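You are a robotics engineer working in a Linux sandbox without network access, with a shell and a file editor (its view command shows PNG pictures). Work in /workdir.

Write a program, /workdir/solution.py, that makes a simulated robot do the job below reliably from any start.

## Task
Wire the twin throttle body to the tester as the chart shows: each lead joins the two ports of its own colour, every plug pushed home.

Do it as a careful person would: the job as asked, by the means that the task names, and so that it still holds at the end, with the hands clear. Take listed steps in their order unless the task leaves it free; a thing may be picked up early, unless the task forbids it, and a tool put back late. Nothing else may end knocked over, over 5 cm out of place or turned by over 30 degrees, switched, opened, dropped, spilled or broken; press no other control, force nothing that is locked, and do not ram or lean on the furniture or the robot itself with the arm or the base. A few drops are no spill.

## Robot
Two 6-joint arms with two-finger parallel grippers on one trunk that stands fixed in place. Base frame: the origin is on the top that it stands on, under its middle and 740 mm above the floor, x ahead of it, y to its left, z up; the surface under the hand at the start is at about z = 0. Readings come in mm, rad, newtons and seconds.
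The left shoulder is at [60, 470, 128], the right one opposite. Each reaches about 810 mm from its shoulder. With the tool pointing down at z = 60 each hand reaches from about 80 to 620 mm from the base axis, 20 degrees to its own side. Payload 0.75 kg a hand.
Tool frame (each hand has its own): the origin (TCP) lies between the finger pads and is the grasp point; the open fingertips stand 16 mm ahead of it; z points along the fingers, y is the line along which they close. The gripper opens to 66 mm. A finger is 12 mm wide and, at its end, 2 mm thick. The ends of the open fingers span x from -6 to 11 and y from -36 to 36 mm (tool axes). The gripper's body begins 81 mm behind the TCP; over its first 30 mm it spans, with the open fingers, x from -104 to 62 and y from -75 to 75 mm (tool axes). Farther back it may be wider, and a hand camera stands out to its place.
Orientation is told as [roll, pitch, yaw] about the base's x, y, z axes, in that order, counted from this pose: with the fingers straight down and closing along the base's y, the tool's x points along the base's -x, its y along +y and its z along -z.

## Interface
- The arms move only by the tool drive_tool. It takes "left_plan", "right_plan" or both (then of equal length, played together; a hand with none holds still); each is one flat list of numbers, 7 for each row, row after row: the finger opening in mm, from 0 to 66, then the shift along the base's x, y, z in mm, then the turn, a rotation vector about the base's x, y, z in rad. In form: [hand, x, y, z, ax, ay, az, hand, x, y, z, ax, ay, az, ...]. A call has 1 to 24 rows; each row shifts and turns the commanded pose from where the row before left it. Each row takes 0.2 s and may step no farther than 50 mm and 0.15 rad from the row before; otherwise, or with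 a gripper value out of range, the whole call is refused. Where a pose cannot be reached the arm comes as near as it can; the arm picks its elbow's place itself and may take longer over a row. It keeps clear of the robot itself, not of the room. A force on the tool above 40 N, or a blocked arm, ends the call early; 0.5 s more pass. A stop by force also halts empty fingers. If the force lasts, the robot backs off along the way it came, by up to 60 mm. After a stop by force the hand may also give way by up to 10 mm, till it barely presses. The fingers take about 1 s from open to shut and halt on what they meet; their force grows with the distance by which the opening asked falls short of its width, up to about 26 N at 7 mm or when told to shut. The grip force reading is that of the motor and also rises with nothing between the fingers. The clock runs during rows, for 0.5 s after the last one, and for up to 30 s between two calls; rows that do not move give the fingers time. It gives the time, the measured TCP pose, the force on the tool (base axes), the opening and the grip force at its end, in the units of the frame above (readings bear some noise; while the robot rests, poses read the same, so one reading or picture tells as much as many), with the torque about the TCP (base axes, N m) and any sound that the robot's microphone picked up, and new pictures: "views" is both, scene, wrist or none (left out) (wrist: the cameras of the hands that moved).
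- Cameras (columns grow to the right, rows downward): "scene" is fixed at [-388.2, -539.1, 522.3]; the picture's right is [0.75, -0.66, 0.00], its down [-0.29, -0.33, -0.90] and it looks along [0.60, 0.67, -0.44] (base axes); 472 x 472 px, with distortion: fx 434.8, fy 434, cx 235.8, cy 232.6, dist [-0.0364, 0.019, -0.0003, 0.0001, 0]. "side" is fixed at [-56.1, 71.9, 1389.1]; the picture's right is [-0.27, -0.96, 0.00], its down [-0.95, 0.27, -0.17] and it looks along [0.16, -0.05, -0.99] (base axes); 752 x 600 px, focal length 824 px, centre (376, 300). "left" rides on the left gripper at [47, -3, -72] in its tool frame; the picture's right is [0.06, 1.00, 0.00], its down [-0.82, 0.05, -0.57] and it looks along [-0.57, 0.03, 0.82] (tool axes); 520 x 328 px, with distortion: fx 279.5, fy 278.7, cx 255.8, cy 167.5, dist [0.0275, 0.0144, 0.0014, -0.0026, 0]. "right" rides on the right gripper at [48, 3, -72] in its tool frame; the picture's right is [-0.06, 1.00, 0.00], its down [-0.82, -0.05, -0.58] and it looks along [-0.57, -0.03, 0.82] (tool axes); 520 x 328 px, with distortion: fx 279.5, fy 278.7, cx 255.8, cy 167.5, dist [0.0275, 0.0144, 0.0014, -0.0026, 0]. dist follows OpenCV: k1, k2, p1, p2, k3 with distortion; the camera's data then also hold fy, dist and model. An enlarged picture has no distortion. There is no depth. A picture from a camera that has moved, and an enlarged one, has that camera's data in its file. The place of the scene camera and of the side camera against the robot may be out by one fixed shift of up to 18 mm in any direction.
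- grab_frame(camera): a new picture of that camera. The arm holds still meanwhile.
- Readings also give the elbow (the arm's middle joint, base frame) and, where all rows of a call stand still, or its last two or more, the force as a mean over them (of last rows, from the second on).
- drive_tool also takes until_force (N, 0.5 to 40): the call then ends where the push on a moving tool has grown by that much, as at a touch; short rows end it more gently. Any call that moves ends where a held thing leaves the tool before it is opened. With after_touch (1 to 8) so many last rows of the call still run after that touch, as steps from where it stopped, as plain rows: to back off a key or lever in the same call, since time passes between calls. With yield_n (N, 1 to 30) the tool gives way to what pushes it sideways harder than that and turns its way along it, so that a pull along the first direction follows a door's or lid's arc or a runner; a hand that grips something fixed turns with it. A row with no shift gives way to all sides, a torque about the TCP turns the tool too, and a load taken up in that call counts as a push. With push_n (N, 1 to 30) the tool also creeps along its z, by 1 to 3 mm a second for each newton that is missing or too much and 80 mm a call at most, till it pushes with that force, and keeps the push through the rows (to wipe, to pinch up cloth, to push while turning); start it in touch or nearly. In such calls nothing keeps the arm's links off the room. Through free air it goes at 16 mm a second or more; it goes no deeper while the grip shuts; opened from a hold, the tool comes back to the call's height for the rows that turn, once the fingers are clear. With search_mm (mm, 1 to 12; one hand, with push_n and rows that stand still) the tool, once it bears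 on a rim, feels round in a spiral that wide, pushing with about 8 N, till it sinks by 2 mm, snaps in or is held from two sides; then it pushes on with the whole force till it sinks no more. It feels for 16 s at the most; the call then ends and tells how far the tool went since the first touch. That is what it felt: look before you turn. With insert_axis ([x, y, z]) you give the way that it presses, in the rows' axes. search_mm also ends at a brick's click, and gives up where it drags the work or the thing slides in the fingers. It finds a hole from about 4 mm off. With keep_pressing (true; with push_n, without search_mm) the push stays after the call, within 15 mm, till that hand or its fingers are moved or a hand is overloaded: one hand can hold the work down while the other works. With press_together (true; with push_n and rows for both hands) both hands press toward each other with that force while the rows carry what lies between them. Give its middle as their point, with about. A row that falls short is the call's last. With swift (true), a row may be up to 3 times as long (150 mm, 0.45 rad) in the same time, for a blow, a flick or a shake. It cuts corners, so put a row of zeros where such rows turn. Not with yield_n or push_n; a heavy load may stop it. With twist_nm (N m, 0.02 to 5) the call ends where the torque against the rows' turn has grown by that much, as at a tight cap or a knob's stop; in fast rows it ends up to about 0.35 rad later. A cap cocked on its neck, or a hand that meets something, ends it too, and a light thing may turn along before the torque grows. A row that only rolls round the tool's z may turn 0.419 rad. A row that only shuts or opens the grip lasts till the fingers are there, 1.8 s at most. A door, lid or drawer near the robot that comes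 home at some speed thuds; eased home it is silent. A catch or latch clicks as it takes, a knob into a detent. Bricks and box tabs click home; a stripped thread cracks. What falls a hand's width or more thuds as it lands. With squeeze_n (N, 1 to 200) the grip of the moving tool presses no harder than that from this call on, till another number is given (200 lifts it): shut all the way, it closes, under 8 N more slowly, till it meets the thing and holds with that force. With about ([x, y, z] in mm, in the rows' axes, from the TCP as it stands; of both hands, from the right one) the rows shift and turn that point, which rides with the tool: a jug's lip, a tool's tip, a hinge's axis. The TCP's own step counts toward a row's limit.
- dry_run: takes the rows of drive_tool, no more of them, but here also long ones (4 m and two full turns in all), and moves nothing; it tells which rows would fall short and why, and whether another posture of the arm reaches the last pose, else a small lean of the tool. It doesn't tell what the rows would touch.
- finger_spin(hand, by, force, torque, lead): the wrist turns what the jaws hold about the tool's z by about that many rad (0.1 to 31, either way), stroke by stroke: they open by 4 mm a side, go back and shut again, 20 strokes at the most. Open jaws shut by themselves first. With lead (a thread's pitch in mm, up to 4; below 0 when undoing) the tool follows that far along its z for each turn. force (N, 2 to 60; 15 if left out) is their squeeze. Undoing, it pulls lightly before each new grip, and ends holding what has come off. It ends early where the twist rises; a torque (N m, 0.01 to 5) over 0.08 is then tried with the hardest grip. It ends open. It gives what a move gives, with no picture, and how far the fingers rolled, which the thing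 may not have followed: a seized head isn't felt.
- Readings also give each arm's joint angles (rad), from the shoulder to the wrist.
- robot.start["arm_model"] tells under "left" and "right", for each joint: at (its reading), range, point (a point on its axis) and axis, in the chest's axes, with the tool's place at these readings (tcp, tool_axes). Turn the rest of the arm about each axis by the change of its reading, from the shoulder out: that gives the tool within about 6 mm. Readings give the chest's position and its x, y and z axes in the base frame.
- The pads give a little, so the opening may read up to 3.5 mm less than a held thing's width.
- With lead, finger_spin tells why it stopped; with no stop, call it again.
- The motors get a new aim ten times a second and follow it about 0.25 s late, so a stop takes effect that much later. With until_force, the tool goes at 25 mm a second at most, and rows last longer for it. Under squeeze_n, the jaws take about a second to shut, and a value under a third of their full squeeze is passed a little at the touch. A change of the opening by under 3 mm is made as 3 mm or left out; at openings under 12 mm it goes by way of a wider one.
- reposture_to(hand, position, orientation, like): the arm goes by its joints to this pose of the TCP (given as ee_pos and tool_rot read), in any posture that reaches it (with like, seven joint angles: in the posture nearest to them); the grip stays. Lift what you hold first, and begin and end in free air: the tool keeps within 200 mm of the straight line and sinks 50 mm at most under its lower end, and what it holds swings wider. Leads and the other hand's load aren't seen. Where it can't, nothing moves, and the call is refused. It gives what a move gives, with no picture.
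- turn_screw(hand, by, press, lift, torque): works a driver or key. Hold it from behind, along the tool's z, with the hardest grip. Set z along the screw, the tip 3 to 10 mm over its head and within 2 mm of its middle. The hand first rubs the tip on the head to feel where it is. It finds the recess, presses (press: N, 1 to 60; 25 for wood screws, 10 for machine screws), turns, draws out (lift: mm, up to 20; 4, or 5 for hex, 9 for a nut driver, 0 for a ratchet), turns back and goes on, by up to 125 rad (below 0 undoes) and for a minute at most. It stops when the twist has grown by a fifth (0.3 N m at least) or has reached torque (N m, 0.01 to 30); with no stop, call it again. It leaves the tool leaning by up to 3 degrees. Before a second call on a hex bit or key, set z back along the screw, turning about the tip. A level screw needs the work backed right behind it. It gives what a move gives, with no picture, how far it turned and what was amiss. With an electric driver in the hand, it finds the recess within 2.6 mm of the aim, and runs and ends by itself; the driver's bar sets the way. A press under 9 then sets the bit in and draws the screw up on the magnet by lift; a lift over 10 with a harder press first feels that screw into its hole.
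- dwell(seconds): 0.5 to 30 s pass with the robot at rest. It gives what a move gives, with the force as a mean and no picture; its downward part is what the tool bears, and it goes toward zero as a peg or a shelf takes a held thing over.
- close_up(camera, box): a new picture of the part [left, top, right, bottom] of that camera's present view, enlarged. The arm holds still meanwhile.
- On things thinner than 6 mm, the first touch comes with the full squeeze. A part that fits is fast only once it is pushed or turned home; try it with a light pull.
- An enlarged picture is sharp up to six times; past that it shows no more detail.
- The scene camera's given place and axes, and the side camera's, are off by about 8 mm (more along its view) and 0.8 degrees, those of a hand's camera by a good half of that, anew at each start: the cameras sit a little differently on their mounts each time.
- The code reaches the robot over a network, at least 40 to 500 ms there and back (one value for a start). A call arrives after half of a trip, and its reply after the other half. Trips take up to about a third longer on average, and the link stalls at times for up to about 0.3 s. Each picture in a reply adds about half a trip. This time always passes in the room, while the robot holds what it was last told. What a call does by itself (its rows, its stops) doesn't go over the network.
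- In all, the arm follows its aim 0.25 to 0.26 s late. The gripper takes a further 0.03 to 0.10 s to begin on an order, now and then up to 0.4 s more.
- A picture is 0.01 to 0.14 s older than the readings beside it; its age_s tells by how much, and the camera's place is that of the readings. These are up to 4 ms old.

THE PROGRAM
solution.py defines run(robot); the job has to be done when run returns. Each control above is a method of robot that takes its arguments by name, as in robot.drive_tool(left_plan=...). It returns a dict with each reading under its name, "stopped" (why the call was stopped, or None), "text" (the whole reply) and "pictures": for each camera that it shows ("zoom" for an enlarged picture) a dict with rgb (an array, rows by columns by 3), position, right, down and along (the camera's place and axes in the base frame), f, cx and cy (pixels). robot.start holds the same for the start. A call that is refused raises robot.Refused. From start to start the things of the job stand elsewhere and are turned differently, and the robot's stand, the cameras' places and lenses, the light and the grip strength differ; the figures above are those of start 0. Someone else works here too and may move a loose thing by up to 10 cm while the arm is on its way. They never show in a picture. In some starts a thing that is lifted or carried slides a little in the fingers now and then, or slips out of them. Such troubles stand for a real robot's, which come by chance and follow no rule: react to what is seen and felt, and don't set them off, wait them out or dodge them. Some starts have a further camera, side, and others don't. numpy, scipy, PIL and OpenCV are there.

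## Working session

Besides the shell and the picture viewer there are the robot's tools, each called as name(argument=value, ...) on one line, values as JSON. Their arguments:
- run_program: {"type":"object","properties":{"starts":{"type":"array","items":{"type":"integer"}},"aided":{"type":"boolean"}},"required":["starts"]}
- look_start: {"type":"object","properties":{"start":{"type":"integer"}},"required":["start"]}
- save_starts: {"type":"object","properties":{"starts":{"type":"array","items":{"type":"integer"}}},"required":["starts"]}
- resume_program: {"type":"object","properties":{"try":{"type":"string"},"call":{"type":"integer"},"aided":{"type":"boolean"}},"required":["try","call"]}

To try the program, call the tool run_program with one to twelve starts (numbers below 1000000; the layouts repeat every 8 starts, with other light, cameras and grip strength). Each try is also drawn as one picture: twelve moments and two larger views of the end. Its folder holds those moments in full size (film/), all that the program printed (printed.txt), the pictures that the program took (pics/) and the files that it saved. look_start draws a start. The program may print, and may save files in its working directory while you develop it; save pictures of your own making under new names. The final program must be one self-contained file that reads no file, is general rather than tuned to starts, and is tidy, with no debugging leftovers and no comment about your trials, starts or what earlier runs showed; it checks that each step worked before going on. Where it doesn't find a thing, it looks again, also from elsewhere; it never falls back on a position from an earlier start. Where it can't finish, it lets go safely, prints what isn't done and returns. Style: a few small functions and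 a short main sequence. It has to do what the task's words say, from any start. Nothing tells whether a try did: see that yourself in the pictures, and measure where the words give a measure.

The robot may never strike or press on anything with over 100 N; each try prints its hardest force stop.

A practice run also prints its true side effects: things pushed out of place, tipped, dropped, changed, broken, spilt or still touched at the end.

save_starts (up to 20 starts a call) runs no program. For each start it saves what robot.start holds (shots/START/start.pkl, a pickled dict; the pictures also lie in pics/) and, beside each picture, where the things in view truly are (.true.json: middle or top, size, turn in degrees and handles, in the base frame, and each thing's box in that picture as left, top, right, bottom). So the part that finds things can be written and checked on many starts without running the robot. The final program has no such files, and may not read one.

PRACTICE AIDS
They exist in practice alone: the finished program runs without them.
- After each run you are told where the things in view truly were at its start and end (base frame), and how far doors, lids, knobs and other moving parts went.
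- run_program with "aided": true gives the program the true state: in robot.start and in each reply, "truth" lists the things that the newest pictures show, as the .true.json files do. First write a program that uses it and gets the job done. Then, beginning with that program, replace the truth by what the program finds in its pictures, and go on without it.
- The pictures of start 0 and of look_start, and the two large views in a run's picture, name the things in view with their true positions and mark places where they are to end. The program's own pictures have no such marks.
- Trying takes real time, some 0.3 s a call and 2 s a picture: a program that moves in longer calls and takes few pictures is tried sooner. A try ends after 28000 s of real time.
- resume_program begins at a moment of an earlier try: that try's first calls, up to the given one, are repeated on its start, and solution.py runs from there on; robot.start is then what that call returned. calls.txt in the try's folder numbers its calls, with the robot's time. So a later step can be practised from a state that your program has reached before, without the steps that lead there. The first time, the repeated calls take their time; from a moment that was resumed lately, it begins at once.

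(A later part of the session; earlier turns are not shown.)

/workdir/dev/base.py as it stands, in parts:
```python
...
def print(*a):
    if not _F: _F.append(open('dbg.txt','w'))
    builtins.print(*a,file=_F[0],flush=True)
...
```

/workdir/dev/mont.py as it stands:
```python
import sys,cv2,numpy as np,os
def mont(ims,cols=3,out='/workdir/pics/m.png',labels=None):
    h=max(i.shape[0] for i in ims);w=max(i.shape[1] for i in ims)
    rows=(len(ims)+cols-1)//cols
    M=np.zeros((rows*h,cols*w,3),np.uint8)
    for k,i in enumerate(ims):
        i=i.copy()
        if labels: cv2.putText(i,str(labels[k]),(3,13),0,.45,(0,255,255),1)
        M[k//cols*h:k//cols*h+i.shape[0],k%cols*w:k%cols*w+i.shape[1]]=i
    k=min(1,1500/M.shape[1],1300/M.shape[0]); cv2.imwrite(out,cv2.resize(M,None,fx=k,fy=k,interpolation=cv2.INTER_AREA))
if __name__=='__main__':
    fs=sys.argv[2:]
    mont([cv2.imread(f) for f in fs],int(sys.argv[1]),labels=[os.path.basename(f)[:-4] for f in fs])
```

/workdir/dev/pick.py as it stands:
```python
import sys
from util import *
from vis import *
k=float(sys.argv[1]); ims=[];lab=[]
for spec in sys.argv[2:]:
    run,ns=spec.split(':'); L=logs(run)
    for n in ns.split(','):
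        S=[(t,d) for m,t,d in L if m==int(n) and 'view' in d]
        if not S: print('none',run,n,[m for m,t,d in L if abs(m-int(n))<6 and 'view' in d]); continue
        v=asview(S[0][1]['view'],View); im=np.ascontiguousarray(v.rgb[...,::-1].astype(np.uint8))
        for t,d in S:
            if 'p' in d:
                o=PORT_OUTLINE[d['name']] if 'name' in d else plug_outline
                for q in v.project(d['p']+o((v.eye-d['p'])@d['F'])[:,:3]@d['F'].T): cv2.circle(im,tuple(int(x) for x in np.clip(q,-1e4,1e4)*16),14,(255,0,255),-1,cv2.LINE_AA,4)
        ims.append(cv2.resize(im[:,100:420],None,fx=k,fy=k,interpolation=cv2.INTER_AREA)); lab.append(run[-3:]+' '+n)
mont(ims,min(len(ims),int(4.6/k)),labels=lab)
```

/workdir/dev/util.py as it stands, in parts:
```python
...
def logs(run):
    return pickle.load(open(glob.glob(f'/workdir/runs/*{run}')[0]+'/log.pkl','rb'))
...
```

run_program(starts=[0,1,2,3,4,5,6,7])

```text
start 0: the program ran to its end; ended at 1546 s after 749 calls; force stops 3, the hardest at 47 N; side effects: none; picture: runs/018_start0/film.png
truly, at the start (base frame, mm): test lead middle [181.0, 232.0, 4.0]; test plug middle [289.0, 306.0, 8.0], turned -55.0 degrees; test plug middle [314.0, 270.0, 8.0], turned -56.0 degrees; test lead middle [128.0, -215.0, 3.0]; test plug middle [224.0, -117.0, 8.0], turned -54.0 degrees; test plug middle [250.0, -152.0, 8.0], turned -54.0 degrees; test lead middle [50.0, 184.0, 4.0]; test plug middle [181.0, 224.0, 8.0], turned -82.0 degrees; test plug middle [187.0, 181.0, 8.0], turned -84.0 degrees; test lead middle [-26.0, -149.0, 2.0]; test plug middle [109.0, -129.0, 8.0], turned -91.0 degrees; test plug middle [108.0, -173.0, 8.0], turned -91.0 degrees; test lead middle [117.0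, 148.0, 3.0]; test plug middle [254.0, 119.0, 8.0], turned -112.0 degrees; test plug middle [231.0, 80.0, 8.0], turned -105.0 degrees; wiring chart middle [612.0, 103.0, 133.0], turned -93.0 degrees
truly, at the end (base frame, mm): test lead middle [186.0, 43.0, 43.0]; test plug middle [269.0, 215.0, 56.0], turned -90.0 degrees; test plug middle [268.0, -130.0, 55.0], turned -89.0 degrees; test lead middle [191.0, 28.0, 32.0]; test plug middle [269.0, 170.0, 55.0], turned -89.0 degrees; test plug middle [269.0, -85.0, 55.0], turned -90.0 degrees; test lead middle [192.0, -33.0, 39.0]; test plug middle [269.0, 125.0, 55.0], turned -89.0 degrees; test plug middle [269.0, -175.0, 55.0], turned -90.0 degrees; test lead middle [176.0, -93.0, 28.0]; test plug middle [269.0, 79.0, 55.0], turned -88.0 degrees; test plug middle [268.0, -264.0, 55.0], turned -91.0 degrees; test lead middle [157.0, -105.0, 23.0]; test plug middle [269.0, 35.0, 54.0], turned -90.0 degrees; test plug middle [269.0, -220.0, 54.0], turned -91.0 degrees
Trying again: stopped in row 4 (left hand): the force on the tool passed its limit at 47 N (the readings are from after the stop); the commanded pose is now the measured one
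Trying again: the white plug isn't where it was seen
Trying again: stopped in row 2 (left hand): the force on the tool passed its limit at 41 N (the readings are from after the stop); the commanded pose is now the measured one
Trying again: stopped in row 3 (left hand): the held thing left the tool; the commanded pose is now the measured one
Trying again: the white plug isn't where it was seen
Trying again: the white plug isn't where it was seen
Trying again: the white plug isn't where it was seen
Trying again: the white plug isn't where it was seen
Trying again: the white plug isn't where it was seen
Trying again: the white plug isn't where it was seen
Trying again: the white plug isn't where it was seen
Trying again: the white plug isn't where it was seen
Trying again: the white plug isn't where it was seen
Trying again: the white plug isn't where it was seen
Not done: white at the throttle body

start 1: the program ran to its end; ended at 1624 s after 855 calls; force stops 12, the hardest at 54 N; side effects: none; picture: runs/018_start1/film.png
truly, at the start (base frame, mm): test lead middle [123.0, 184.0, 3.0]; test plug middle [258.0, 161.0, 8.0], turned -109.0 degrees; test plug middle [244.0, 120.0, 8.0], turned -109.0 degrees; test lead middle [23.0, -236.0, 4.0]; test plug middle [161.0, -203.0, 8.0], turned -82.0 degrees; test plug middle [153.0, -232.0, 8.0], turned -84.0 degrees; test lead middle [89.0, -108.0, 4.0]; test plug middle [193.0, -18.0, 8.0], turned -59.0 degrees; test plug middle [217.0, -58.0, 8.0], turned -55.0 degrees; test lead middle [133.0, -240.0, 11.0]; test plug middle [258.0, -266.0, 8.0], turned 83.0 degrees; test plug middle [256.0, -306.0, 8.0], turned 61.0 degrees; test lead middle [55.0, -144.0, 3.0]; test plug middle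 [192.0, -113.0, 8.0], turned -85.0 degrees; test plug middle [189.0, -167.0, 8.0], turned -93.0 degrees; wiring chart middle [556.0, -96.0, 133.0], turned -85.0 degrees
truly, at the end (base frame, mm): test lead middle [178.0, -58.0, 29.0]; test plug middle [269.0, 115.0, 56.0], turned -89.0 degrees; test plug middle [268.0, -230.0, 55.0], turned -91.0 degrees; test lead middle [200.0, -85.0, 35.0]; test plug middle [269.0, 70.0, 54.0], turned -92.0 degrees; test plug middle [269.0, -186.0, 54.0], turned 88.0 degrees; test lead middle [186.0, -119.0, 24.0]; test plug middle [269.0, 24.0, 55.0], turned -88.0 degrees; test plug middle [269.0, -275.0, 55.0], turned -91.0 degrees; test lead middle [185.0, -193.0, 32.0]; test plug middle [268.0, -20.0, 55.0], turned 92.0 degrees; test plug middle [268.0, -365.0, 55.0], turned 89.0 degrees; test lead middle [166.0, -136.0, 13.0]; test plug middle [268.0, -66.0, 55.0], turned -89.0 degrees; test plug middle [290.0, -133.0, 8.0], turned -68.0 degrees
Trying again: the green plug isn't between the fingers
Trying again: the fingers missed the orange plug's body
Trying again: stopped in row 3 (right hand): the force on the tool passed its limit at 40 N (the readings are from after the stop); the commanded pose is now the measured one
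Trying again: stopped in row 3 (right hand): the force on the tool passed its limit at 40 N (the readings are from after the stop); the commanded pose is now the measured one
Trying again: stopped in row 2 (right hand): the force on the tool passed its limit at 41 N (the readings are from after the stop); the commanded pose is now the measured one
Trying again: stopped in row 1 (right hand): the force on the tool passed its limit at 44 N (the readings are from after the stop); the commanded pose is now the measured one
Trying again: stopped in row 1 (right hand): the force on the tool passed its limit at 40 N (the readings are from after the stop); the commanded pose is now the measured one
Trying again: stopped in row 1 (right hand): the force on the tool passed its limit at 41 N (the readings are from after the stop); the commanded pose is now the measured one
Trying again: stopped in row 1 (right hand): the force on the tool passed its limit at 48 N (the readings are from after the stop); the commanded pose is now the measured one
Trying again: stopped in row 1 (right hand): the force on the tool passed its limit at 54 N (the readings are from after the stop); the commanded pose is now the measured one
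Trying again: stopped in row 2 (right hand): the force on the tool passed its limit at 48 N (the readings are from after the stop); the commanded pose is now the measured one
Trying again: stopped in row 1 (right hand): the force on the tool passed its limit at 46 N (the readings are from after the stop); the commanded pose is now the measured one
Trying again: stopped in row 1 (right hand): the force on the tool passed its limit at 40 N (the readings are from after the stop); the commanded pose is now the measured one
Trying again: stopped in row 1 (right hand): the force on the tool passed its limit at 43 N (the readings are from after the stop); the commanded pose is now the measured one
Not done: orange at the tester

start 2: the program ran to its end; ended at 1335 s after 794 calls; force stops 15, the hardest at 57 N; side effects: none; picture: runs/018_start2/film.png
truly, at the start (base frame, mm): test lead middle [119.0, 260.0, 3.0]; test plug middle [252.0, 295.0, 8.0], turned -84.0 degrees; test plug middle [256.0, 252.0, 8.0], turned -84.0 degrees; test lead middle [119.0, -101.0, 3.0]; test plug middle [215.0, -4.0, 8.0], turned -54.0 degrees; test plug middle [241.0, -40.0, 8.0], turned -54.0 degrees; test lead middle [73.0, 146.0, 4.0]; test plug middle [203.0, 193.0, 8.0], turned -79.0 degrees; test plug middle [209.0, 154.0, 8.0], turned -80.0 degrees; test lead middle [37.0, -177.0, 4.0]; test plug middle [165.0, -128.0, 8.0], turned -77.0 degrees; test plug middle [175.0, -171.0, 8.0], turned -79.0 degrees; test lead middle [57.0, 92.0, 4.0]; test plug middle [190.0, 93.0, 8.0], turned -101.0 degrees; test plug middle [189.0, 48.0, 8.0], turned -101.0 degrees; wiring chart middle [577.0, 221.0, 133.0], turned -93.0 degrees
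truly, at the end (base frame, mm): test lead middle [119.0, 260.0, 3.0]; test plug middle [252.0, 295.0, 8.0], turned -84.0 degrees; test plug middle [256.0, 252.0, 8.0], turned -84.0 degrees; test lead middle [160.0, 126.0, 27.0]; test plug middle [269.0, 271.0, 55.0], turned -94.0 degrees; test plug middle [269.0, 15.0, 55.0], turned -90.0 degrees; test lead middle [166.0, 78.0, 26.0]; test plug middle [269.0, 224.0, 55.0], turned -86.0 degrees; test plug middle [268.0, -75.0, 55.0], turned -91.0 degrees; test lead middle [174.0, 10.0, 32.0]; test plug middle [269.0, 179.0, 55.0], turned -88.0 degrees; test plug middle [269.0, -165.0, 55.0], turned -91.0 degrees; test lead middle [155.0, 0.0, 24.0]; test plug middle [269.0, 135.0, 55.0], turned -90.0 degrees; test plug middle [269.0, -120.0, 54.0], turned -90.0 degrees
sured one
Trying again: stopped in row 3 (left hand): the force on the tool passed its limit at 41 N (the readings are from after the stop); the commanded pose is now the measured one
Trying again: stopped in row 3 (left hand): the force on the tool passed its limit at 40 N (the readings are from after the stop); the commanded pose is now the measured one
Trying again: stopped in row 2 (left hand): the force on the tool passed its limit at 46 N (the readings are from after the stop); the commanded pose is now the measured one
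Trying again: stopped in row 3 (left hand): the force on the tool passed its limit at 48 N (the readings are from after the stop); the commanded pose is now the measured one
Trying again: stopped in row 2 (left hand): the force on the tool passed its limit at 48 N (the readings are from after the stop); the commanded pose is now the measured one
Trying again: stopped in row 1 (left hand): the force on the tool passed its limit at 48 N (the readings are from after the stop); the commanded pose is now the measured one
Trying again: stopped in row 1 (left hand): the force on the tool passed its limit at 48 N (the readings are from after the stop); the commanded pose is now the measured one
Trying again: stopped in row 1 (left hand): the force on the tool passed its limit at 48 N (the readings are from after the stop); the commanded pose is now the measured one
Trying again: stopped in row 1 (left hand): the force on the tool passed its limit at 57 N (the readings are from after the stop); the commanded pose is now the measured one
Trying again: stopped in row 1 (left hand): the force on the tool passed its limit at 50 N (the readings are from after the stop); the commanded pose is now the measured one
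Trying again: stopped in row 1 (left hand): the force on the tool passed its limit at 51 N (the readings are from after the stop); the commanded pose is now the measured one
Trying again: stopped in row 1 (left hand): the force on the tool passed its limit at 48 N (the readings are from after the stop); the commanded pose is now the measured one
Trying again: stopped in row 1 (left hand): the force on the tool passed its limit at 47 N (the readings are from after the stop); the commanded pose is now the measured one
Trying again: stopped in row 1 (left hand): the force on the tool passed its limit at 48 N (the readings are from after the stop); the commanded pose is now the measured one
Not done: red at the throttle body, red at the tester

start 3: the program ran to its end; ended at 2007 s after 922 calls; force stops 3, the hardest at 48 N; side effects: none; picture: runs/018_start3/film.png
truly, at the start (base frame, mm): test lead middle [90.0, 288.0, 3.0]; test plug middle [218.0, 240.0, 8.0], turned -120.0 degrees; test plug middle [197.0, 202.0, 8.0], turned -120.0 degrees; test lead middle [19.0, -118.0, 3.0]; test plug middle [154.0, -90.0, 8.0], turned -88.0 degrees; test plug middle [155.0, -134.0, 8.0], turned -88.0 degrees; test lead middle [98.0, 124.0, 3.0]; test plug middle [235.0, 129.0, 8.0], turned -97.0 degrees; test plug middle [229.0, 85.0, 8.0], turned -97.0 degrees; test lead middle [-16.0, -229.0, 2.0]; test plug middle [110.0, -175.0, 8.0], turned -77.0 degrees; test plug middle [120.0, -218.0, 8.0], turned -77.0 degrees; test lead middle [121.0, -100.0, 4.0]; test plug middle [257.0, -78.0, 8.0], turned -90.0 degrees; test plug middle [257.0, -122.0, 8.0], turned -90.0 degrees; wiring chart middle [579.0, 27.0, 133.0], turned -104.0 degrees
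truly, at the end (base frame, mm): test lead middle [174.0, 43.0, 28.0]; test plug middle [269.0, 215.0, 55.0], turned -90.0 degrees; test plug middle [269.0, -129.0, 55.0], turned -92.0 degrees; test lead middle [165.0, 22.0, 29.0]; test plug middle [269.0, 170.0, 55.0], turned -88.0 degrees; test plug middle [268.0, -85.0, 56.0], turned -89.0 degrees; test lead middle [182.0, -18.0, 30.0]; test plug middle [268.0, 125.0, 55.0], turned -89.0 degrees; test plug middle [269.0, -175.0, 55.0], turned -89.0 degrees; test lead middle [173.0, -93.0, 37.0]; test plug middle [269.0, 80.0, 55.0], turned -89.0 degrees; test plug middle [269.0, -265.0, 55.0], turned -91.0 degrees; test lead middle [161.0, -70.0, 23.0]; test plug middle [269.0, 35.0, 55.0], turned -90.0 degrees; test plug middle [269.0, -220.0, 54.0], turned -90.0 degrees
Trying again: the yellow plug has slipped
Trying again: stopped in row 3 (right hand): the force on the tool passed its limit at 42 N (the readings are from after the stop); the commanded pose is now the measured one
Trying again: stopped in row 1 (right hand): the force on the tool passed its limit at 48 N (the readings are from after the stop); the commanded pose is now the measured one
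Trying again: stopped in row 1 (right hand): the force on the tool passed its limit at 48 N (the readings are from after the stop); the commanded pose is now the measured one
Trying again: the green plug has slipped
All ten plugs are home.

start 4: the program ran to its end; ended at 1431 s after 872 calls; force stops 13, the hardest at 51 N; side effects: none; picture: runs/018_start4/film.png
truly, at the start (base frame, mm): test lead middle [75.0, 213.0, 5.0]; test plug middle [195.0, 292.0, 8.0], turned -64.0 degrees; test plug middle [200.0, 248.0, 8.0], turned -65.0 degrees; test lead middle [-3.0, 111.0, 3.0]; test plug middle [139.0, 105.0, 8.0], turned -98.0 degrees; test plug middle [119.0, 75.0, 8.0], turned -91.0 degrees; test lead middle [119.0, 162.0, 7.0]; test plug middle [253.0, 201.0, 8.0], turned -82.0 degrees; test plug middle [253.0, 160.0, 8.0], turned -86.0 degrees; test lead middle [81.0, -156.0, 3.0]; test plug middle [218.0, -151.0, 8.0], turned -97.0 degrees; test plug middle [213.0, -195.0, 8.0], turned -97.0 degrees; test lead middle [112.0, 123.0, 4.0]; test plug middle [241.0, 71.0, 8.0], turned -121.0 degrees; test plug middle [215.0, 36.0, 8.0], turned -120.0 degrees; wiring chart middle [538.0, 141.0, 133.0], turned -78.0 degrees
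truly, at the end (base frame, mm): test lead middle [180.0, 139.0, 28.0]; test plug middle [269.0, 314.0, 55.0], turned -89.0 degrees; test plug middle [268.0, -30.0, 54.0], turned -91.0 degrees; test lead middle [183.0, 99.0, 20.0]; test plug middle [268.0, 270.0, 55.0], turned -89.0 degrees; test plug middle [245.0, -109.0, 8.0], turned -164.0 degrees; test lead middle [174.0, 86.0, 26.0]; test plug middle [269.0, 225.0, 55.0], turned -90.0 degrees; test plug middle [269.0, -74.0, 54.0], turned -93.0 degrees; test lead middle [177.0, 8.0, 30.0]; test plug middle [269.0, 180.0, 55.0], turned -89.0 degrees; test plug middle [269.0, -165.0, 55.0], turned -91.0 degrees; test lead middle [184.0, 40.0, 26.0]; test plug middle [269.0, 135.0, 55.0], turned -91.0 degrees; test plug middle [269.0, -120.0, 54.0], turned -90.0 degrees
Trying again: stopped in row 5 (left hand): the held thing left the tool; the commanded pose is now the measured one
Trying again: stopped in row 3 (left hand): the force on the tool passed its limit at 51 N (the readings are from after the stop); the commanded pose is now the measured one
Trying again: stopped in row 1 (left hand): the force on the tool passed its limit at 45 N (the readings are from after the stop); the commanded pose is now the measured one
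Trying again: the yellow plug isn't between the fingers
Trying again: stopped in row 5 (right hand): the force on the tool passed its limit at 40 N (the readings are from after the stop); the commanded pose is now the measured one
Trying again: stopped in row 5 (right hand): the force on the tool passed its limit at 40 N (the readings are from after the stop); the commanded pose is now the measured one
Trying again: stopped in row 2 (right hand): the force on the tool passed its limit at 40 N (the readings are from after the stop); the commanded pose is now the measured one
Trying again: stopped in row 6 (right hand): the force on the tool passed its limit at 40 N (the readings are from after the stop); the commanded pose is now the measured one
Trying again: stopped in row 2 (right hand): the arm was blocked (hand on something outside); the commanded pose is now the measured one
Trying again: stopped in row 4 (right hand): the force on the tool passed its limit at 40 N (the readings are from after the stop); the commanded pose is now the measured one
Trying again: stopped in row 2 (right hand): the force on the tool passed its limit at 46 N (the readings are from after the stop); the commanded pose is now the measured one
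Trying again: stopped in row 2 (left hand): the force on the tool passed its limit at 42 N (the readings are from after the stop); the commanded pose is now the measured one
Trying again: stopped in row 2 (left hand): the force on the tool passed its limit at 42 N (the readings are from after the stop); the commanded pose is now the measured one
Trying again: stopped in row 2 (left hand): the force on the tool passed its limit at 48 N (the readings are from after the stop); the commanded pose is now the measured one
Trying again: stopped in row 3 (right hand): the force on the tool passed its limit at 42 N (the readings are from after the stop); the commanded pose is now the measured one
Not done: yellow at the tester

start 5: the program ran to its end; ended at 1800 s after 918 calls; force stops 12, the hardest at 57 N; side effects: none; picture: runs/018_start5/film.png
truly, at the start (base frame, mm): test lead middle [210.0, 268.0, 3.0]; test plug middle [339.0, 314.0, 8.0], turned -80.0 degrees; test plug middle [347.0, 271.0, 8.0], turned -80.0 degrees; test lead middle [42.0, -171.0, 3.0]; test plug middle [146.0, -83.0, 8.0], turned -59.0 degrees; test plug middle [169.0, -121.0, 8.0], turned -59.0 degrees; test lead middle [122.0, 84.0, 4.0]; test plug middle [258.0, 101.0, 8.0], turned -91.0 degrees; test plug middle [257.0, 62.0, 8.0], turned -95.0 degrees; test lead middle [31.0, -270.0, 3.0]; test plug middle [138.0, -184.0, 8.0], turned -60.0 degrees; test plug middle [160.0, -222.0, 8.0], turned -60.0 degrees; test lead middle [121.0, 64.0, 6.0]; test plug middle [249.0, 3.0, 8.0], turned -117.0 degrees; test plug middle [213.0, -31.0, 8.0], turned -124.0 degrees; wiring chart middle [529.0, 31.0, 133.0], turned -97.0 degrees
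truly, at the end (base frame, mm): test lead middle [178.0, 35.0, 32.0]; test plug middle [269.0, 215.0, 55.0], turned -89.0 degrees; test plug middle [269.0, -129.0, 55.0], turned -92.0 degrees; test lead middle [160.0, 43.0, 23.0]; test plug middle [268.0, 170.0, 55.0], turned -90.0 degrees; test plug middle [269.0, -86.0, 54.0], turned -87.0 degrees; test lead middle [169.0, -36.0, 29.0]; test plug middle [269.0, 125.0, 55.0], turned -89.0 degrees; test plug middle [269.0, -175.0, 55.0], turned -90.0 degrees; test lead middle [175.0, -91.0, 32.0]; test plug middle [269.0, 80.0, 55.0], turned -88.0 degrees; test plug middle [269.0, -264.0, 55.0], turned -91.0 degrees; test lead middle [179.0, -89.0, 34.0]; test plug middle [269.0, 35.0, 56.0], turned 90.0 degrees; test plug middle [268.0, -219.0, 55.0], turned 88.0 degrees
Trying again: stopped in row 3 (left hand): the force on the tool passed its limit at 57 N (the readings are from after the stop); the commanded pose is now the measured one
Trying again: stopped in row 1 (left hand): the force on the tool passed its limit at 40 N (the readings are from after the stop); the commanded pose is now the measured one
Trying again: stopped in row 3 (left hand): the force on the tool passed its limit at 40 N (the readings are from after the stop); the commanded pose is now the measured one
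Trying again: the red plug isn't between the fingers
Trying again: the red plug isn't between the fingers
Trying again: stopped in row 4 (left hand): the force on the tool passed its limit at 41 N (the readings are from after the stop); the commanded pose is now the measured one
Trying again: stopped in row 3 (left hand): the force on the tool passed its limit at 40 N (the readings are from after the stop); the commanded pose is now the measured one
Trying again: stopped in row 3 (left hand): the force on the tool passed its limit at 40 N (the readings are from after the stop); the commanded pose is now the measured one
Trying again: stopped in row 8 (left hand): the force on the tool passed its limit at 40 N (the readings are from after the stop); the commanded pose is now the measured one
Trying again: stopped in row 5 (left hand): the force on the tool passed its limit at 40 N (the readings are from after the stop); the commanded pose is now the measured one
Trying again: stopped in row 3 (left hand): the force on the tool passed its limit at 40 N (the readings are from after the stop); the commanded pose is now the measured one
Trying again: stopped in row 9 (left hand): the force on the tool passed its limit at 42 N (the readings are from after the stop); the commanded pose is now the measured one
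Trying again: stopped in row 3 (left hand): the force on the tool passed its limit at 40 N (the readings are from after the stop); the commanded pose is now the measured one
Trying again: stopped in row 4 (left hand): the force on the tool passed its limit at 40 N (the readings are from after the stop); the commanded pose is now the measured one
Not done: anything

start 6: the program ran to its end; ended at 1340 s after 747 calls; force stops 2, the hardest at 41 N; side effects: none; picture: runs/018_start6/film.png
truly, at the start (base frame, mm): test lead middle [113.0, 132.0, 3.0]; test plug middle [248.0, 108.0, 8.0], turned -109.0 degrees; test plug middle [234.0, 67.0, 8.0], turned -109.0 degrees; test lead middle [43.0, -242.0, 3.0]; test plug middle [164.0, -210.0, 8.0], turned -66.0 degrees; test plug middle [182.0, -250.0, 8.0], turned -66.0 degrees; test lead middle [91.0, -103.0, 4.0]; test plug middle [196.0, -19.0, 8.0], turned -61.0 degrees; test plug middle [219.0, -49.0, 8.0], turned -65.0 degrees; test lead middle [-33.0, -284.0, 1.0]; test plug middle [104.0, -276.0, 8.0], turned -96.0 degrees; test plug middle [99.0, -320.0, 8.0], turned -96.0 degrees; test lead middle [119.0, -152.0, 3.0]; test plug middle [253.0, -139.0, 8.0], turned -93.0 degrees; test plug middle [255.0, -183.0, 8.0], turned -95.0 degrees
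truly, at the end (base frame, mm): test lead middle [178.0, -55.0, 28.0]; test plug middle [269.0, 115.0, 55.0], turned -90.0 degrees; test plug middle [269.0, -230.0, 55.0], turned -91.0 degrees; test lead middle [163.0, -81.0, 26.0]; test plug middle [269.0, 70.0, 55.0], turned -89.0 degrees; test plug middle [268.0, -185.0, 55.0], turned -89.0 degrees; test lead middle [219.0, -145.0, 45.0]; test plug middle [269.0, 25.0, 55.0], turned -89.0 degrees; test plug middle [268.0, -275.0, 56.0], turned 92.0 degrees; test lead middle [176.0, -191.0, 31.0]; test plug middle [269.0, -20.0, 55.0], turned -90.0 degrees; test plug middle [269.0, -364.0, 55.0], turned -91.0 degrees; test lead middle [168.0, -159.0, 22.0]; test plug middle [269.0, -65.0, 54.0], turned -89.0 degrees; test plug middle [269.0, -319.0, 55.0], turned -91.0 degrees
Trying again: the green plug has slipped
Trying again: stopped in row 3 (right hand): the force on the tool passed its limit at 40 N (the readings are from after the stop); the commanded pose is now the measured one
Trying again: stopped in row 3 (right hand): the force on the tool passed its limit at 41 N (the readings are from after the stop); the commanded pose is now the measured one
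All ten plugs are home.

start 7: the program ran to its end; ended at 1372 s after 787 calls; force stops 2, the hardest at 54 N; side effects: none; picture: runs/018_start7/film.png
truly, at the start (base frame, mm): test lead middle [114.0, 162.0, 3.0]; test plug middle [250.0, 148.0, 8.0], turned -105.0 degrees; test plug middle [239.0, 106.0, 8.0], turned -105.0 degrees; test lead middle [5.0, -176.0, 4.0]; test plug middle [137.0, -130.0, 8.0], turned -80.0 degrees; test plug middle [140.0, -185.0, 9.0], turned -85.0 degrees; test lead middle [56.0, -74.0, 3.0]; test plug middle [169.0, 4.0, 8.0], turned -64.0 degrees; test plug middle [188.0, -36.0, 8.0], turned -64.0 degrees; test lead middle [89.0, -251.0, 4.0]; test plug middle [220.0, -304.0, 8.0], turned -115.0 degrees; test plug middle [191.0, -334.0, 8.0], turned -115.0 degrees; test lead middle [110.0, -189.0, 3.0]; test plug middle [236.0, -138.0, 8.0], turned -75.0 degrees; test plug middle [247.0, -181.0, 8.0], turned -77.0 degrees; wiring chart middle [515.0, -132.0, 133.0], turned -82.0 degrees
truly, at the end (base frame, mm): test lead middle [172.0, -58.0, 37.0]; test plug middle [268.0, 115.0, 55.0], turned -89.0 degrees; test plug middle [268.0, -229.0, 55.0], turned -92.0 degrees; test lead middle [159.0, -69.0, 26.0]; test plug middle [269.0, 70.0, 55.0], turned -90.0 degrees; test plug middle [269.0, -185.0, 55.0], turned -90.0 degrees; test lead middle [161.0, -117.0, 28.0]; test plug middle [269.0, 25.0, 55.0], turned -89.0 degrees; test plug middle [269.0, -274.0, 54.0], turned -91.0 degrees; test lead middle [178.0, -193.0, 29.0]; test plug middle [269.0, -20.0, 55.0], turned -90.0 degrees; test plug middle [268.0, -364.0, 55.0], turned -91.0 degrees; test lead middle [171.0, -156.0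, 29.0]; test plug middle [268.0, -65.0, 55.0], turned -90.0 degrees; test plug middle [268.0, -320.0, 55.0], turned -90.0 degrees; wiring chart middle [515.0, -132.0, 133.0], turned -82.0 degrees
Trying again: stopped in row 3 (left hand): the force on the tool passed its limit at 49 N (the readings are from after the stop); the commanded pose is now the measured one
All ten plugs are home.
```

```bash
cd /workdir/dev && cat > summ.py <<'EOF'
import sys,re,glob
for pat in sys.argv[1:]:
  for d in sorted(glob.glob(f'/workdir/runs/{pat}')):
    out=[];prev=''
    for l in open(d+'/dbg.txt'):
        w=l.split()
        if len(w)<2: continue
        if w[1]=='JOB': out.append('| '+w[0][1:]+' '+(f"{w[2][0]}{w[-1][0].upper()}{float(w[-2]):.0f}" if w[2] in 'red orange yellow green white' else w[2]+' '+w[3][0]))
        elif w[1]=='SETBACK':
            t=l.split('SETBACK')[1]; m=re.search(r'at (\d+) N',t)
            out.append('!'+w[0][1:]+':'+('F'+m[1] if m else 'blocked' if 'blocked' in t else 'left' if 'left the tool' in t else t.split()[-1])+'@'+prev)
        elif w[1]=='PUSHED': out.append('S' if w[-1]=='True' else 'nosnap')
        elif w[1]=='ENTER': out.append('e')
        elif w[1]=='spot': out.append('down')
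        elif w[1].isupper() and w[1]!='TEXT': out.append(w[1].lower())
        if w[1] not in('TEXT','SETBACK'): prev=w[1]+(w[2] if w[1]=='take' else '')
    print(d[14:],' '.join(out)[:int(900)],l.split()[-1])
EOF
python3 summ.py '018*'
```

```text
018_start0 | 36 oR-218 e S | 87 oL34 e S | 150 yL169 e S | 203 yR-83 e S | 253 wR-263 e S | 302 wL79 down !328:F47@spot | 333 wL79 e S | 392 wL80 !394:seen@gaze | 398 gR-173 e S | 452 gL124 e S | 502 rL-128 !515:F41@take12 | 519 rL-128 !542:left@gap | 547 rL-128 down e e S | 638 rL214 e S | 691 wL80 !693:seen@gaze | 697 wL80 !699:seen@gaze | 703 wL80 !705:seen@gaze | 709 wL80 !711:seen@gaze | 715 wL80 !717:seen@gaze | 721 wL80 !723:seen@gaze | 727 wL80 !729:seen@gaze | 733 wL80 !735:seen@gaze | 739 wL80 !741:seen@gaze | 745 wL80 !747:seen@gaze 2406.04
018_start1 | 36 wR-23 e S | 85 wR-367 e S | 144 gR-277 !166:fingers@take0 | 170 gR-277 e S | 221 gL22 e S | 281 oR-322 !298:body@gap | 302 oR-322 !316:F40@take12 | 320 oR-322 !334:F40@take12 | 338 oR-68 e e S | 397 yR67 !412:F41@take12 | 416 yR67 e S | 475 again y nosnap | 525 yR-187 e S | 583 rR-232 e S | 635 rL112 e S | 690 oR-322 !702:F44@take25 | 706 oR-322 !717:F40@take25 | 721 oR-322 !732:F41@take25 | 742 oR-322 !755:F48@take12 | 765 oR-322 !779:F54@take12 | 783 oR-322 !799:F48@take12 | 803 oR-322 !816:F46@take12 | 820 oR-322 !833:F40@take12 | 837 oR-322 !853:F43@take12 2832.66
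018_start2 | 36 oR-122 e S | 85 oL132 !87:seen@gaze | 91 oL132 e S | 152 yL267 e S | 213 yL13 e S | 277 rL-32 !286:F44@take25 | 296 rL-32 !305:F41@take25 | 315 rL-32 !324:F40@take25 | 334 rL312 !341:F46@take70 | 351 rL312 !357:F48@take70 | 367 rL312 !374:F48@take70 | 384 gR-77 e S | 440 gL222 e S | 500 wL177 e e S | 566 wR-167 e S | 626 rL-32 !637:F48@take25 | 647 rL-32 !655:F48@take25 | 665 rL-32 !673:F48@take25 | 683 rL312 !691:F57@take25 | 701 rL312 !709:F50@take25 | 719 rL312 !730:F51@take25 | 740 rL-32 !751:F48@take25 | 761 rL-32 !771:F47@take25 | 781 rL-32 !792:F48@take25 1943.02
018_start3 | 36 oL30 e S | 90 oR-218 e e S | 163 rL-128 down e S | 249 rL210 e e S | 323 yL165 down !356:slipped@spot | 360 yL165 e S | 405 yR-83 !422:F42@take12 | 426 yR-83 !443:F48@take12 | 447 yR-83 !464:F48@take12 | 468 gR-173 down !505:slipped@spot | 509 gR-173 e e S | 576 gL120 e S | 627 wR75 e S | 688 again w nosnap | 738 wR-263 e S | 789 yR-83 e S | 854 again y nosnap 2901.54
018_start4 | 36 rL-29 e S | 83 rL315 e e S | 156 gR-74 e S | 206 gL225 e e S | 269 oR-119 e e S | 333 oL135 e S | 389 yL270 !407:left@gap | 412 yL270 down !441:F51@spot | 445 yL270 e S | 490 yL16 !507:F45@take12 | 511 yL16 !531:fingers@take0 | 536 yR16 !553:F40@take25 | 557 wL180 e S | 621 wR-164 e S | 666 yR16 !681:F40@take25 | 685 yR16 !702:F40@take12 | 706 yR16 !722:F40@take25 | 726 yR16 !743:blocked@take12 | 747 yR16 !765:F40@take25 | 769 yR16 !786:F46@take12 | 790 yL16 !807:F42@take12 | 811 yL16 !828:F42@take12 | 832 yL16 !849:F48@take12 | 853 yR16 !870:F42@take25 2960.1
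018_start5 | 36 yL173 e S | 87 yR-80 e e S | 165 gR-170 e e e S | 243 gL128 e S | 299 wR83 e S | 350 wR-260 e S | 407 oR-215 e e e S | 482 oL38 !495:F57@take25 | 499 oL38 !509:F40@take25 | 513 oL38 !528:F40@take25 | 532 rL-125 down !577:fingers@take0 | 581 rR-125 !600:fingers@take0 | 604 rR-125 e S | 659 rL218 e S | 708 oL38 !721:F41@take25 | 725 oL38 !736:F40@take25 | 740 oL38 !754:F40@take25 | 758 oL38 !770:F40@take25 | 774 oL38 !787:F40@take25 | 791 oL38 !804:F40@take25 | 808 oL38 !824:F42@take25 | 828 oL38 !843:F40@take25 | 847 oL38 !860:F40@take25 | 864 oL38 e S 3019.37
018_start6 | 36 oR-319 e S | 82 oR-64 e S | 141 rR-229 e S | 190 rL116 e S | 249 yR71 e S | 299 again y nosnap | 341 yR-184 e S | 385 gR-274 down !414:slipped@spot | 418 gR-274 !438:F40@take12 | 442 gR-274 !460:F41@take12 | 464 gL26 e S | 526 wR-19 e S | 569 again w nosnap | 618 wR-364 e S | 661 gR-274 e nosnap 1927.61
018_start7 | 36 wR-19 e S | 87 again w nosnap | 136 wR-364 e S | 180 gR-274 e S | 243 gL26 e S | 294 oR-319 e S | 350 oR-64 e S | 397 rR-229 e S | 455 rL116 e S | 510 yL71 down !538:F49@spot | 542 yR-184 e S | 598 yL71 e S | 649 again y nosnap | 714 again w nosnap 2319.85
```

```bash
cd /workdir/dev && cat > seg.sh <<'EOF'
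awk -F'[# ]' -v a=$2 -v b=$3 '$2>=a && $2<=b' /workdir/runs/$1/dbg.txt | grep -v TEXT | grep -E "${4:-.}" | sed 's/  */ /g' | cut -c1-${5:-170}
EOF
sh seg.sh 018_start0 502 519;  sh seg.sh 018_start1 397 414; sh seg.sh 018_start3 405 424; sh seg.sh 018_start2 277 290; sh seg.sh 018_start0 302 330; python3 pick.py .7 018_start0:504,522 018_start1:283,304,399,692 018_start2:279 018_start3:407 018_start4:492,538,668 018_start5:484,710 018_start6:420,444
```

```text
#502 scan r(268,272,59)0.99 r(298,262,52)0.94 w(282,38,0)0.80
#502 order ['red', 'white']
#502 JOB red [298. 262. 8.] tester -127.69 left
#504 gaze [298. 262. 8.] [(array([300., 268., 8.]), 0.98), (array([268., 282., 8.]), 0.91)]
#506 take 70 [305.24 280.1 8.75] [55.54 0.09] 1.0 lean [ 0. -0.27] miss [-0.35 1.7 -1.93] [ 1.6 -0.7 1.8]
#509 take 25 [305.06 280.8 7.85] [55.96 0.25] 0.99 lean [ 0. -0.27] miss [ 1.34 0.16 -0.43] [-0.2 -2.8 2. ]
#511 take 12 [305.45 280.25 9.33] [55.91 0.4 ] 0.99 lean [ 0. -0.27] miss [-0.49 1.39 -2.4 ] [ 1.8 -0.5 2.7]
#515 SETBACK stopped in row 2 (left hand): the force on the tool passed its limit at 41 N (the readings are from after the stop); the commanded pose is now the measured o
#519 scan r(268,274,59)1.00 r(300,264,52)0.94 w(270,128,15)0.82
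#519 order ['red', 'white']
#519 JOB red [300. 264. 8.] tester -127.69 left
#397 scan r(260,158,-22)1.00 r(246,118,-22)0.98 y(268,-176,0)0.95 o(278,-154,15)0.92 y(240,-264,-37)0.87
#397 order ['yellow', 'red', 'orange']
#397 JOB yellow [ 268. -176. 8.] throttle body 67.42 right
#399 gaze [ 268. -176. 8.] [(array([ 268., -178., 8.]), 0.94)]
#401 take 70 [ 281.91 -177.96 8.35] [-0.45 -0.26] 0.95 lean [0.37 0. ] miss [-1.31 -0.17 -3.58] [ 0.5 -0.2 2.4]
#404 take 25 [ 282.94 -178.75 7.82] [-0.54 -0.33] 1.0 lean [0.37 0. ] miss [-1.26 -0.34 -1.99] [0.8 0.4 3.3]
#409 take 12 [ 282.99 -179.02 7.8 ] [-0.58 -0.27] 0.99 lean [0.37 0. ] miss [ 0.16 0.6 -0.14] [ 0.4 3.3 -0.2]
#412 SETBACK stopped in row 2 (right hand): the force on the tool passed its limit at 41 N (the readings are from after the stop); the commanded pose is now the measured 
#405 scan w(110,-176,15)1.00 w(118,-218,15)1.00 y(228,-160,-52)0.99 g(232,116,15)0.91 g(236,74,-157)0.70
#405 order ['yellow', 'green', 'white']
#405 JOB yellow [ 228. -160. 8.] tester -83.49 right
#407 gaze [ 228. -160. 8.] [(array([ 234., -160., 8.]), 0.92)]
#409 take 70 [ 239.4 -170.3 7.1] [-54.97 0.67] 0.95 lean [0.5 0. ] miss [ 0.66 3.86 -2.26] [-0.8 -4.4 0.5]
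#415 take 25 [ 239.62 -170.74 6.08] [-55.17 0.8 ] 0.96 lean [0.5 0. ] miss [-6.18 1.17 -1.35] [-3.2 3.5 -1.5]
#420 take 12 [ 239.68 -170.47 6.14] [-55.05 0.68] 0.95 lean [0.5 0. ] miss [-7.04 2.72 0.79] [-14.9 -1.3 7.2]
#422 SETBACK stopped in row 3 (right hand): the force on the tool passed its limit at 42 N (the readings are from after the stop); the commanded pose is now the measured 
#277 order ['red', 'green', 'white']
#277 JOB red [258. 252. 8.] tester -31.85 left
#279 gaze [258. 252. 8.] [(array([252., 294., 8.]), 1.0), (array([256., 250., 8.]), 1.0), (array([266., 292., 8.]), 0.61)]
#281 take 70 [270.52 250.52 9.57] [4.99 0.2 ] 0.95 lean [ 0.25 -0.13] miss [-1.42 -1.65 -1.11] [ 1. -4.3 -0.3]
#284 take 25 [270.71 250.36 8.73] [5.07 0.51] 0.76 lean [ 0.25 -0.13] miss [ -1. -12.91 5.59] [ -0.3 -11.1 5.2]
#286 SETBACK stopped in row 3 (left hand): the force on the tool passed its limit at 44 N (the readings are from after the stop); the commanded pose is now the measured o
#290 scan r(250,290,7)1.00 w(172,-166,15)0.98 w(160,-116,0)0.97 g(228,210,45)0.93 g(202,210,45)0.92
#302 scan g(182,222,7)1.00 r(290,304,37)1.00 g(186,168,22)0.99 r(314,268,29)0.95 w(136,-20,67)0.71
#302 order ['white', 'green', 'red']
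#302 JOB white [136. -20. 8.] throttle body 79.33 left
#304 gaze [136. -20. 8.] [(array([142., -22., 8.]), 0.86)]
#307 take 70 [147.86 -10.94 6.42] [54.11 1.18] 0.8 lean [0.25 0. ] miss [0.25 1.26 0.09] [ 0.5 -6.3 -0.5]
#313 take 25 [148.08 -10.8 5.73] [54.33 1.2 ] 0.82 lean [0.25 0. ] miss [ 0.32 -0.64 2.53] [-1.1 -4.3 -0.2]
#318 take 12 [148.05 -10.59 5.68] [54.45 1.26] 0.85 lean [0.25 0. ] miss [ 0.57 2.08 -4.16] [-0.1 5.3 -1.6]
#320 take 0 [148.07 -10.78 5.83] [54.44 1.23] 0.88 lean [0.25 0. ] miss [-0.1 0.09 -0.73] [ 1. -9. 0.9]
#321 gap 14.5
#325 held [-19.85 0.16 15.4 ] [-55.84 0.05 12.86] 0.82 14.5
#327 spot [150. 82. 8.]
#328 SETBACK stopped in row 4 (left hand): the force on the tool passed its limit at 47 N (the readings are from after the stop); the commanded pose is now the measured o
none 018_start0 522 [519, 519, 521, 521]
```

View /workdir/pics/m.png

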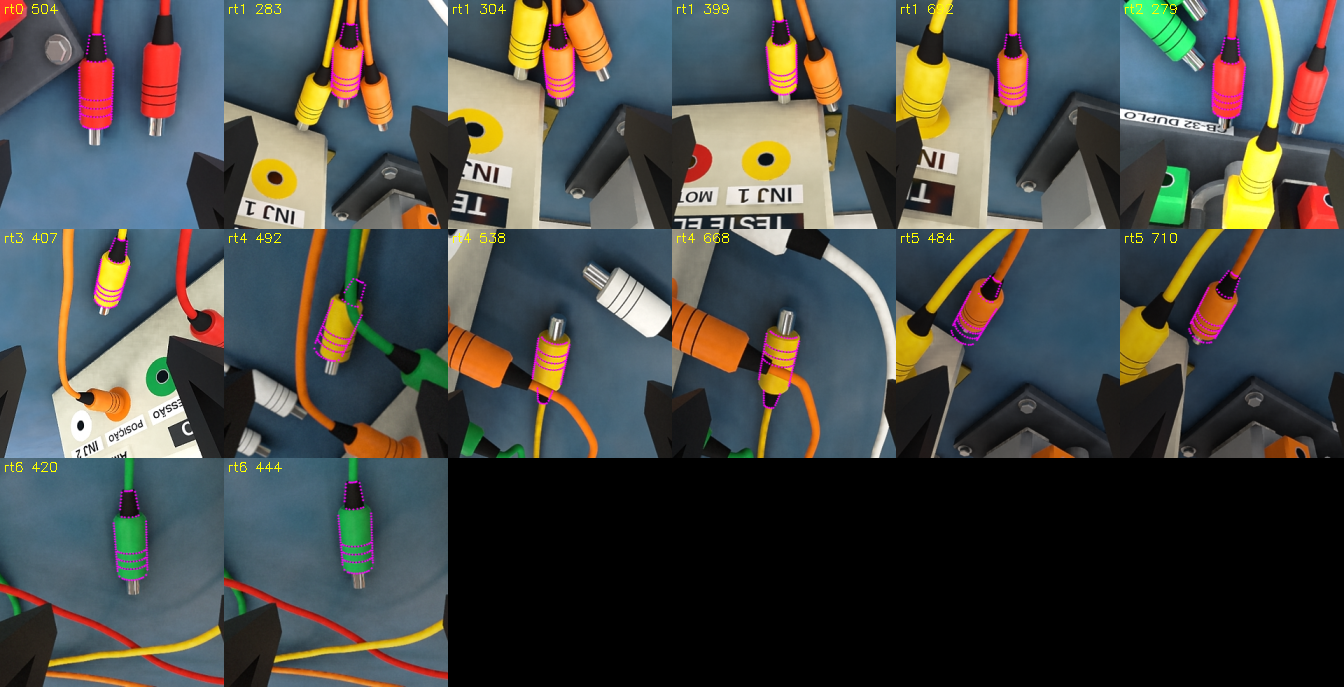

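```bash
cd /workdir/dev && cat > calls.py <<'EOF'
import sys
from util import *
for spec in sys.argv[1:]:
    run,a,b=spec.split(':'); print(run)
    for n,t,d in logs(run):
        if int(a)<=n<=int(b) and t=='drive_tool':
            s='left' if 'left_plan' in d['args'] else 'right'; r=d['reply']; rows=np.reshape(d['args'][s+'_plan'],(-1,7))
            print(n,s[0],len(rows),rows[:,1:4].sum(0).round(1),'pos',r[s+'_ee_pos'],'rot',r[s+'_tool_rot'],'F',r[s+'_ft_force'],'gap',r[s+'_finger_gap'],'STOP' if r['stopped'] else '')
EOF
sh seg.sh 018_start6 405 440; python3 calls.py 018_start6:433:438 018_start1:408:412 018_start0:510:515 018_start0:326:329 018_start7:536:539 018_start4:439:442; python3 show.py 018_start1,018_start4 top
```

```text
#405 take 0 [277.28 13.91 7.86] [68.61 -0.33] 0.91 lean [ 0.5 -0.27] miss [-3.8 4.33 2.43] [-7.4 8.9 7.9]
#406 gap 14.4
#411 spot [ 210. -135. 8.]
#414 SETBACK the green plug has slipped
#418 scan w(100,-318,-7)1.00 w(104,-276,-7)1.00 g(266,38,37)0.96 g(224,-140,-127)0.88
#418 order ['green', 'white']
#418 JOB green [ 224. -140. 8.] tester -273.69 right
#420 gaze [ 224. -140. 8.] [(array([ 218., -148., 8.]), 1.0)]
#425 take 70 [ 211.11 -156.24 7.13] [-128.57 -0.33] 0.97 lean [0.12 0.13] miss [ 0.5 -0.37 -2.14] [-0.6 -1.7 -2.1]
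#431 take 25 [ 210.73 -156.67 6.35] [-128.4 -0.63] 0.93 lean [0.12 0.13] miss [ 0.38 -0.11 -0.64] [-1.9 -2.7 -1.1]
#434 take 12 [ 210.56 -156.7 6.11] [-128.38 -0.51] 0.93 lean [0.12 0.13] miss [-0.12 0.11 -1.29] [-0.2 1. -0.7]
#438 SETBACK stopped in row 3 (right hand): the force on the tool passed its limit at 40 N (the readings are from after the stop); the commanded pose is now the measured 
018_start6
433 r 9 [-0.6  1.2  0.7] pos [214.6, -128.2, 31.1] rot [0.085, -0.094, -2.309] F [-0.2, 1.0, -0.7] gap 28.1 
435 r 1 [  1.2  -5.2 -15.2] pos [215.8, -126.8, 30.1] rot [0.087, -0.077, -2.316] F [-5.1, -0.5, 20.4] gap 28.1 
436 r 9 [-1.  -0.6 -5.6] pos [216.3, -126.3, 29.8] rot [0.087, -0.061, -2.311] F [-5.1, -0.4, 25.8] gap 28.1 
437 r 9 [-0.5 -2.  -4.6] pos [215.9, -126.6, 29.9] rot [0.086, -0.066, -2.311] F [-9.5, -6.6, 30.4] gap 28.1 
438 r 9 [-0.3 -1.9 -4.6] pos [216.0, -126.7, 30.3] rot [0.087, -0.066, -2.311] F [-0.4, 0.0, 1.4] gap 28.1 STOP
018_start1
408 r 9 [0.3 1.3 1. ] pos [249.0, -186.6, 28.7] rot [-0.025, -0.323, -0.058] F [0.4, 3.3, -0.2] gap 28.0 
410 r 1 [  5.1  -4.  -14.6] pos [249.8, -182.9, 26.3] rot [-0.005, -0.328, -0.056] F [-8.2, -3.0, 19.8] gap 27.4 
411 r 9 [ 3.6 -1.2 -4.8] pos [250.1, -181.6, 26.1] rot [0.0, -0.335, -0.054] F [-14.7, -9.8, 27.8] gap 26.9 
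412 r 9 [ 1.8 -2.9 -4.1] pos [250.5, -181.6, 26.4] rot [0.0, -0.337, -0.054] F [-0.8, -1.0, 2.6] gap 27.8 STOP
018_start0
510 l 1 [  0.2  -3.2 -13.7] pos [288.0, 273.1, 28.9] rot [-0.253, -0.033, 0.955] F [1.8, -0.5, 2.7] gap 28.1 
512 l 1 [ 5.7 -4.1 -7.8] pos [289.2, 272.1, 21.3] rot [-0.25, -0.035, 0.951] F [-10.5, 10.0, 19.7] gap 26.4 
513 l 9 [ 0.9 -1.4 -0.6] pos [289.4, 272.0, 21.3] rot [-0.248, -0.033, 0.952] F [-13.8, 12.6, 19.9] gap 26.0 
514 l 9 [ 0.8 -1.1 -0.8] pos [289.7, 271.8, 21.4] rot [-0.249, -0.037, 0.952] F [-17.4, 16.8, 26.2] gap 25.3 
515 l 9 [ 0.6 -1.  -0.9] pos [289.1, 272.2, 21.3] rot [-0.246, -0.038, 0.949] F [-2.4, 3.1, 5.5] gap 26.9 STOP
018_start0
326 l 8 [101.4 149.8  14.5] pos [218.6, 57.5, 111.0] rot [-0.033, -0.243, 0.023] F [4.2, -10.6, -6.4] gap 14.6 STOP
327 l 1 [ 0.  0. -0.] pos [218.6, 57.4, 110.9] rot [-0.033, -0.243, 0.021] F [3.0, -9.9, -5.7] gap 14.6 
328 l 4 [-72.7  29.   -8.5] pos [208.5, 57.4, 104.6] rot [-0.058, -0.281, 0.06] F [5.3, -8.3, -6.2] gap 14.6 STOP
329 l 3 [0. 0. 0.] pos [205.8, 61.2, 103.5] rot [-0.035, -0.267, 0.054] F [1.1, -2.4, 1.1] gap 27.7 
018_start7
536 l 8 [ 97.2 195.   17.1] pos [170.3, -21.2, 119.1] rot [-0.204, -0.239, 0.077] F [5.4, -11.8, -4.9] gap 14.7 STOP
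537 l 1 [0. 0. 0.] pos [163.3, -24.4, 115.7] rot [-0.183, -0.224, 0.08] F [3.7, -4.5, -5.7] gap 14.5 
538 l 4 [-49.1  60.8 -19.2] pos [166.0, -23.0, 111.0] rot [-0.2, -0.256, 0.096] F [2.9, -9.1, -2.7] gap 14.5 STOP
539 l 3 [0. 0. 0.] pos [167.1, -26.2, 112.6] rot [-0.215, -0.262, 0.097] F [-0.1, -0.5, 1.0] gap 28.3 
018_start4
439 l 3 [ 54.  -42.2 -17.8] pos [190.1, 49.0, 95.1] rot [-0.005, -0.244, -0.044] F [-1.9, 8.3, -0.6] gap 14.4 
440 l 4 [  8.8   0.1 -75.1] pos [198.2, 45.0, 27.1] rot [-0.032, -0.256, -0.021] F [0.0, -0.7, 3.3] gap 14.4 
441 l 3 [0. 0. 0.] pos [198.7, 45.1, 25.9] rot [-0.031, -0.258, -0.017] F [0.4, 0.6, 2.1] gap 27.7 
442 l 4 [-27.6  -4.3 112.9] pos [175.3, 45.2, 124.5] rot [-0.028, -0.262, -0.009] F [0.1, -0.7, -3.6] gap 27.7 
```

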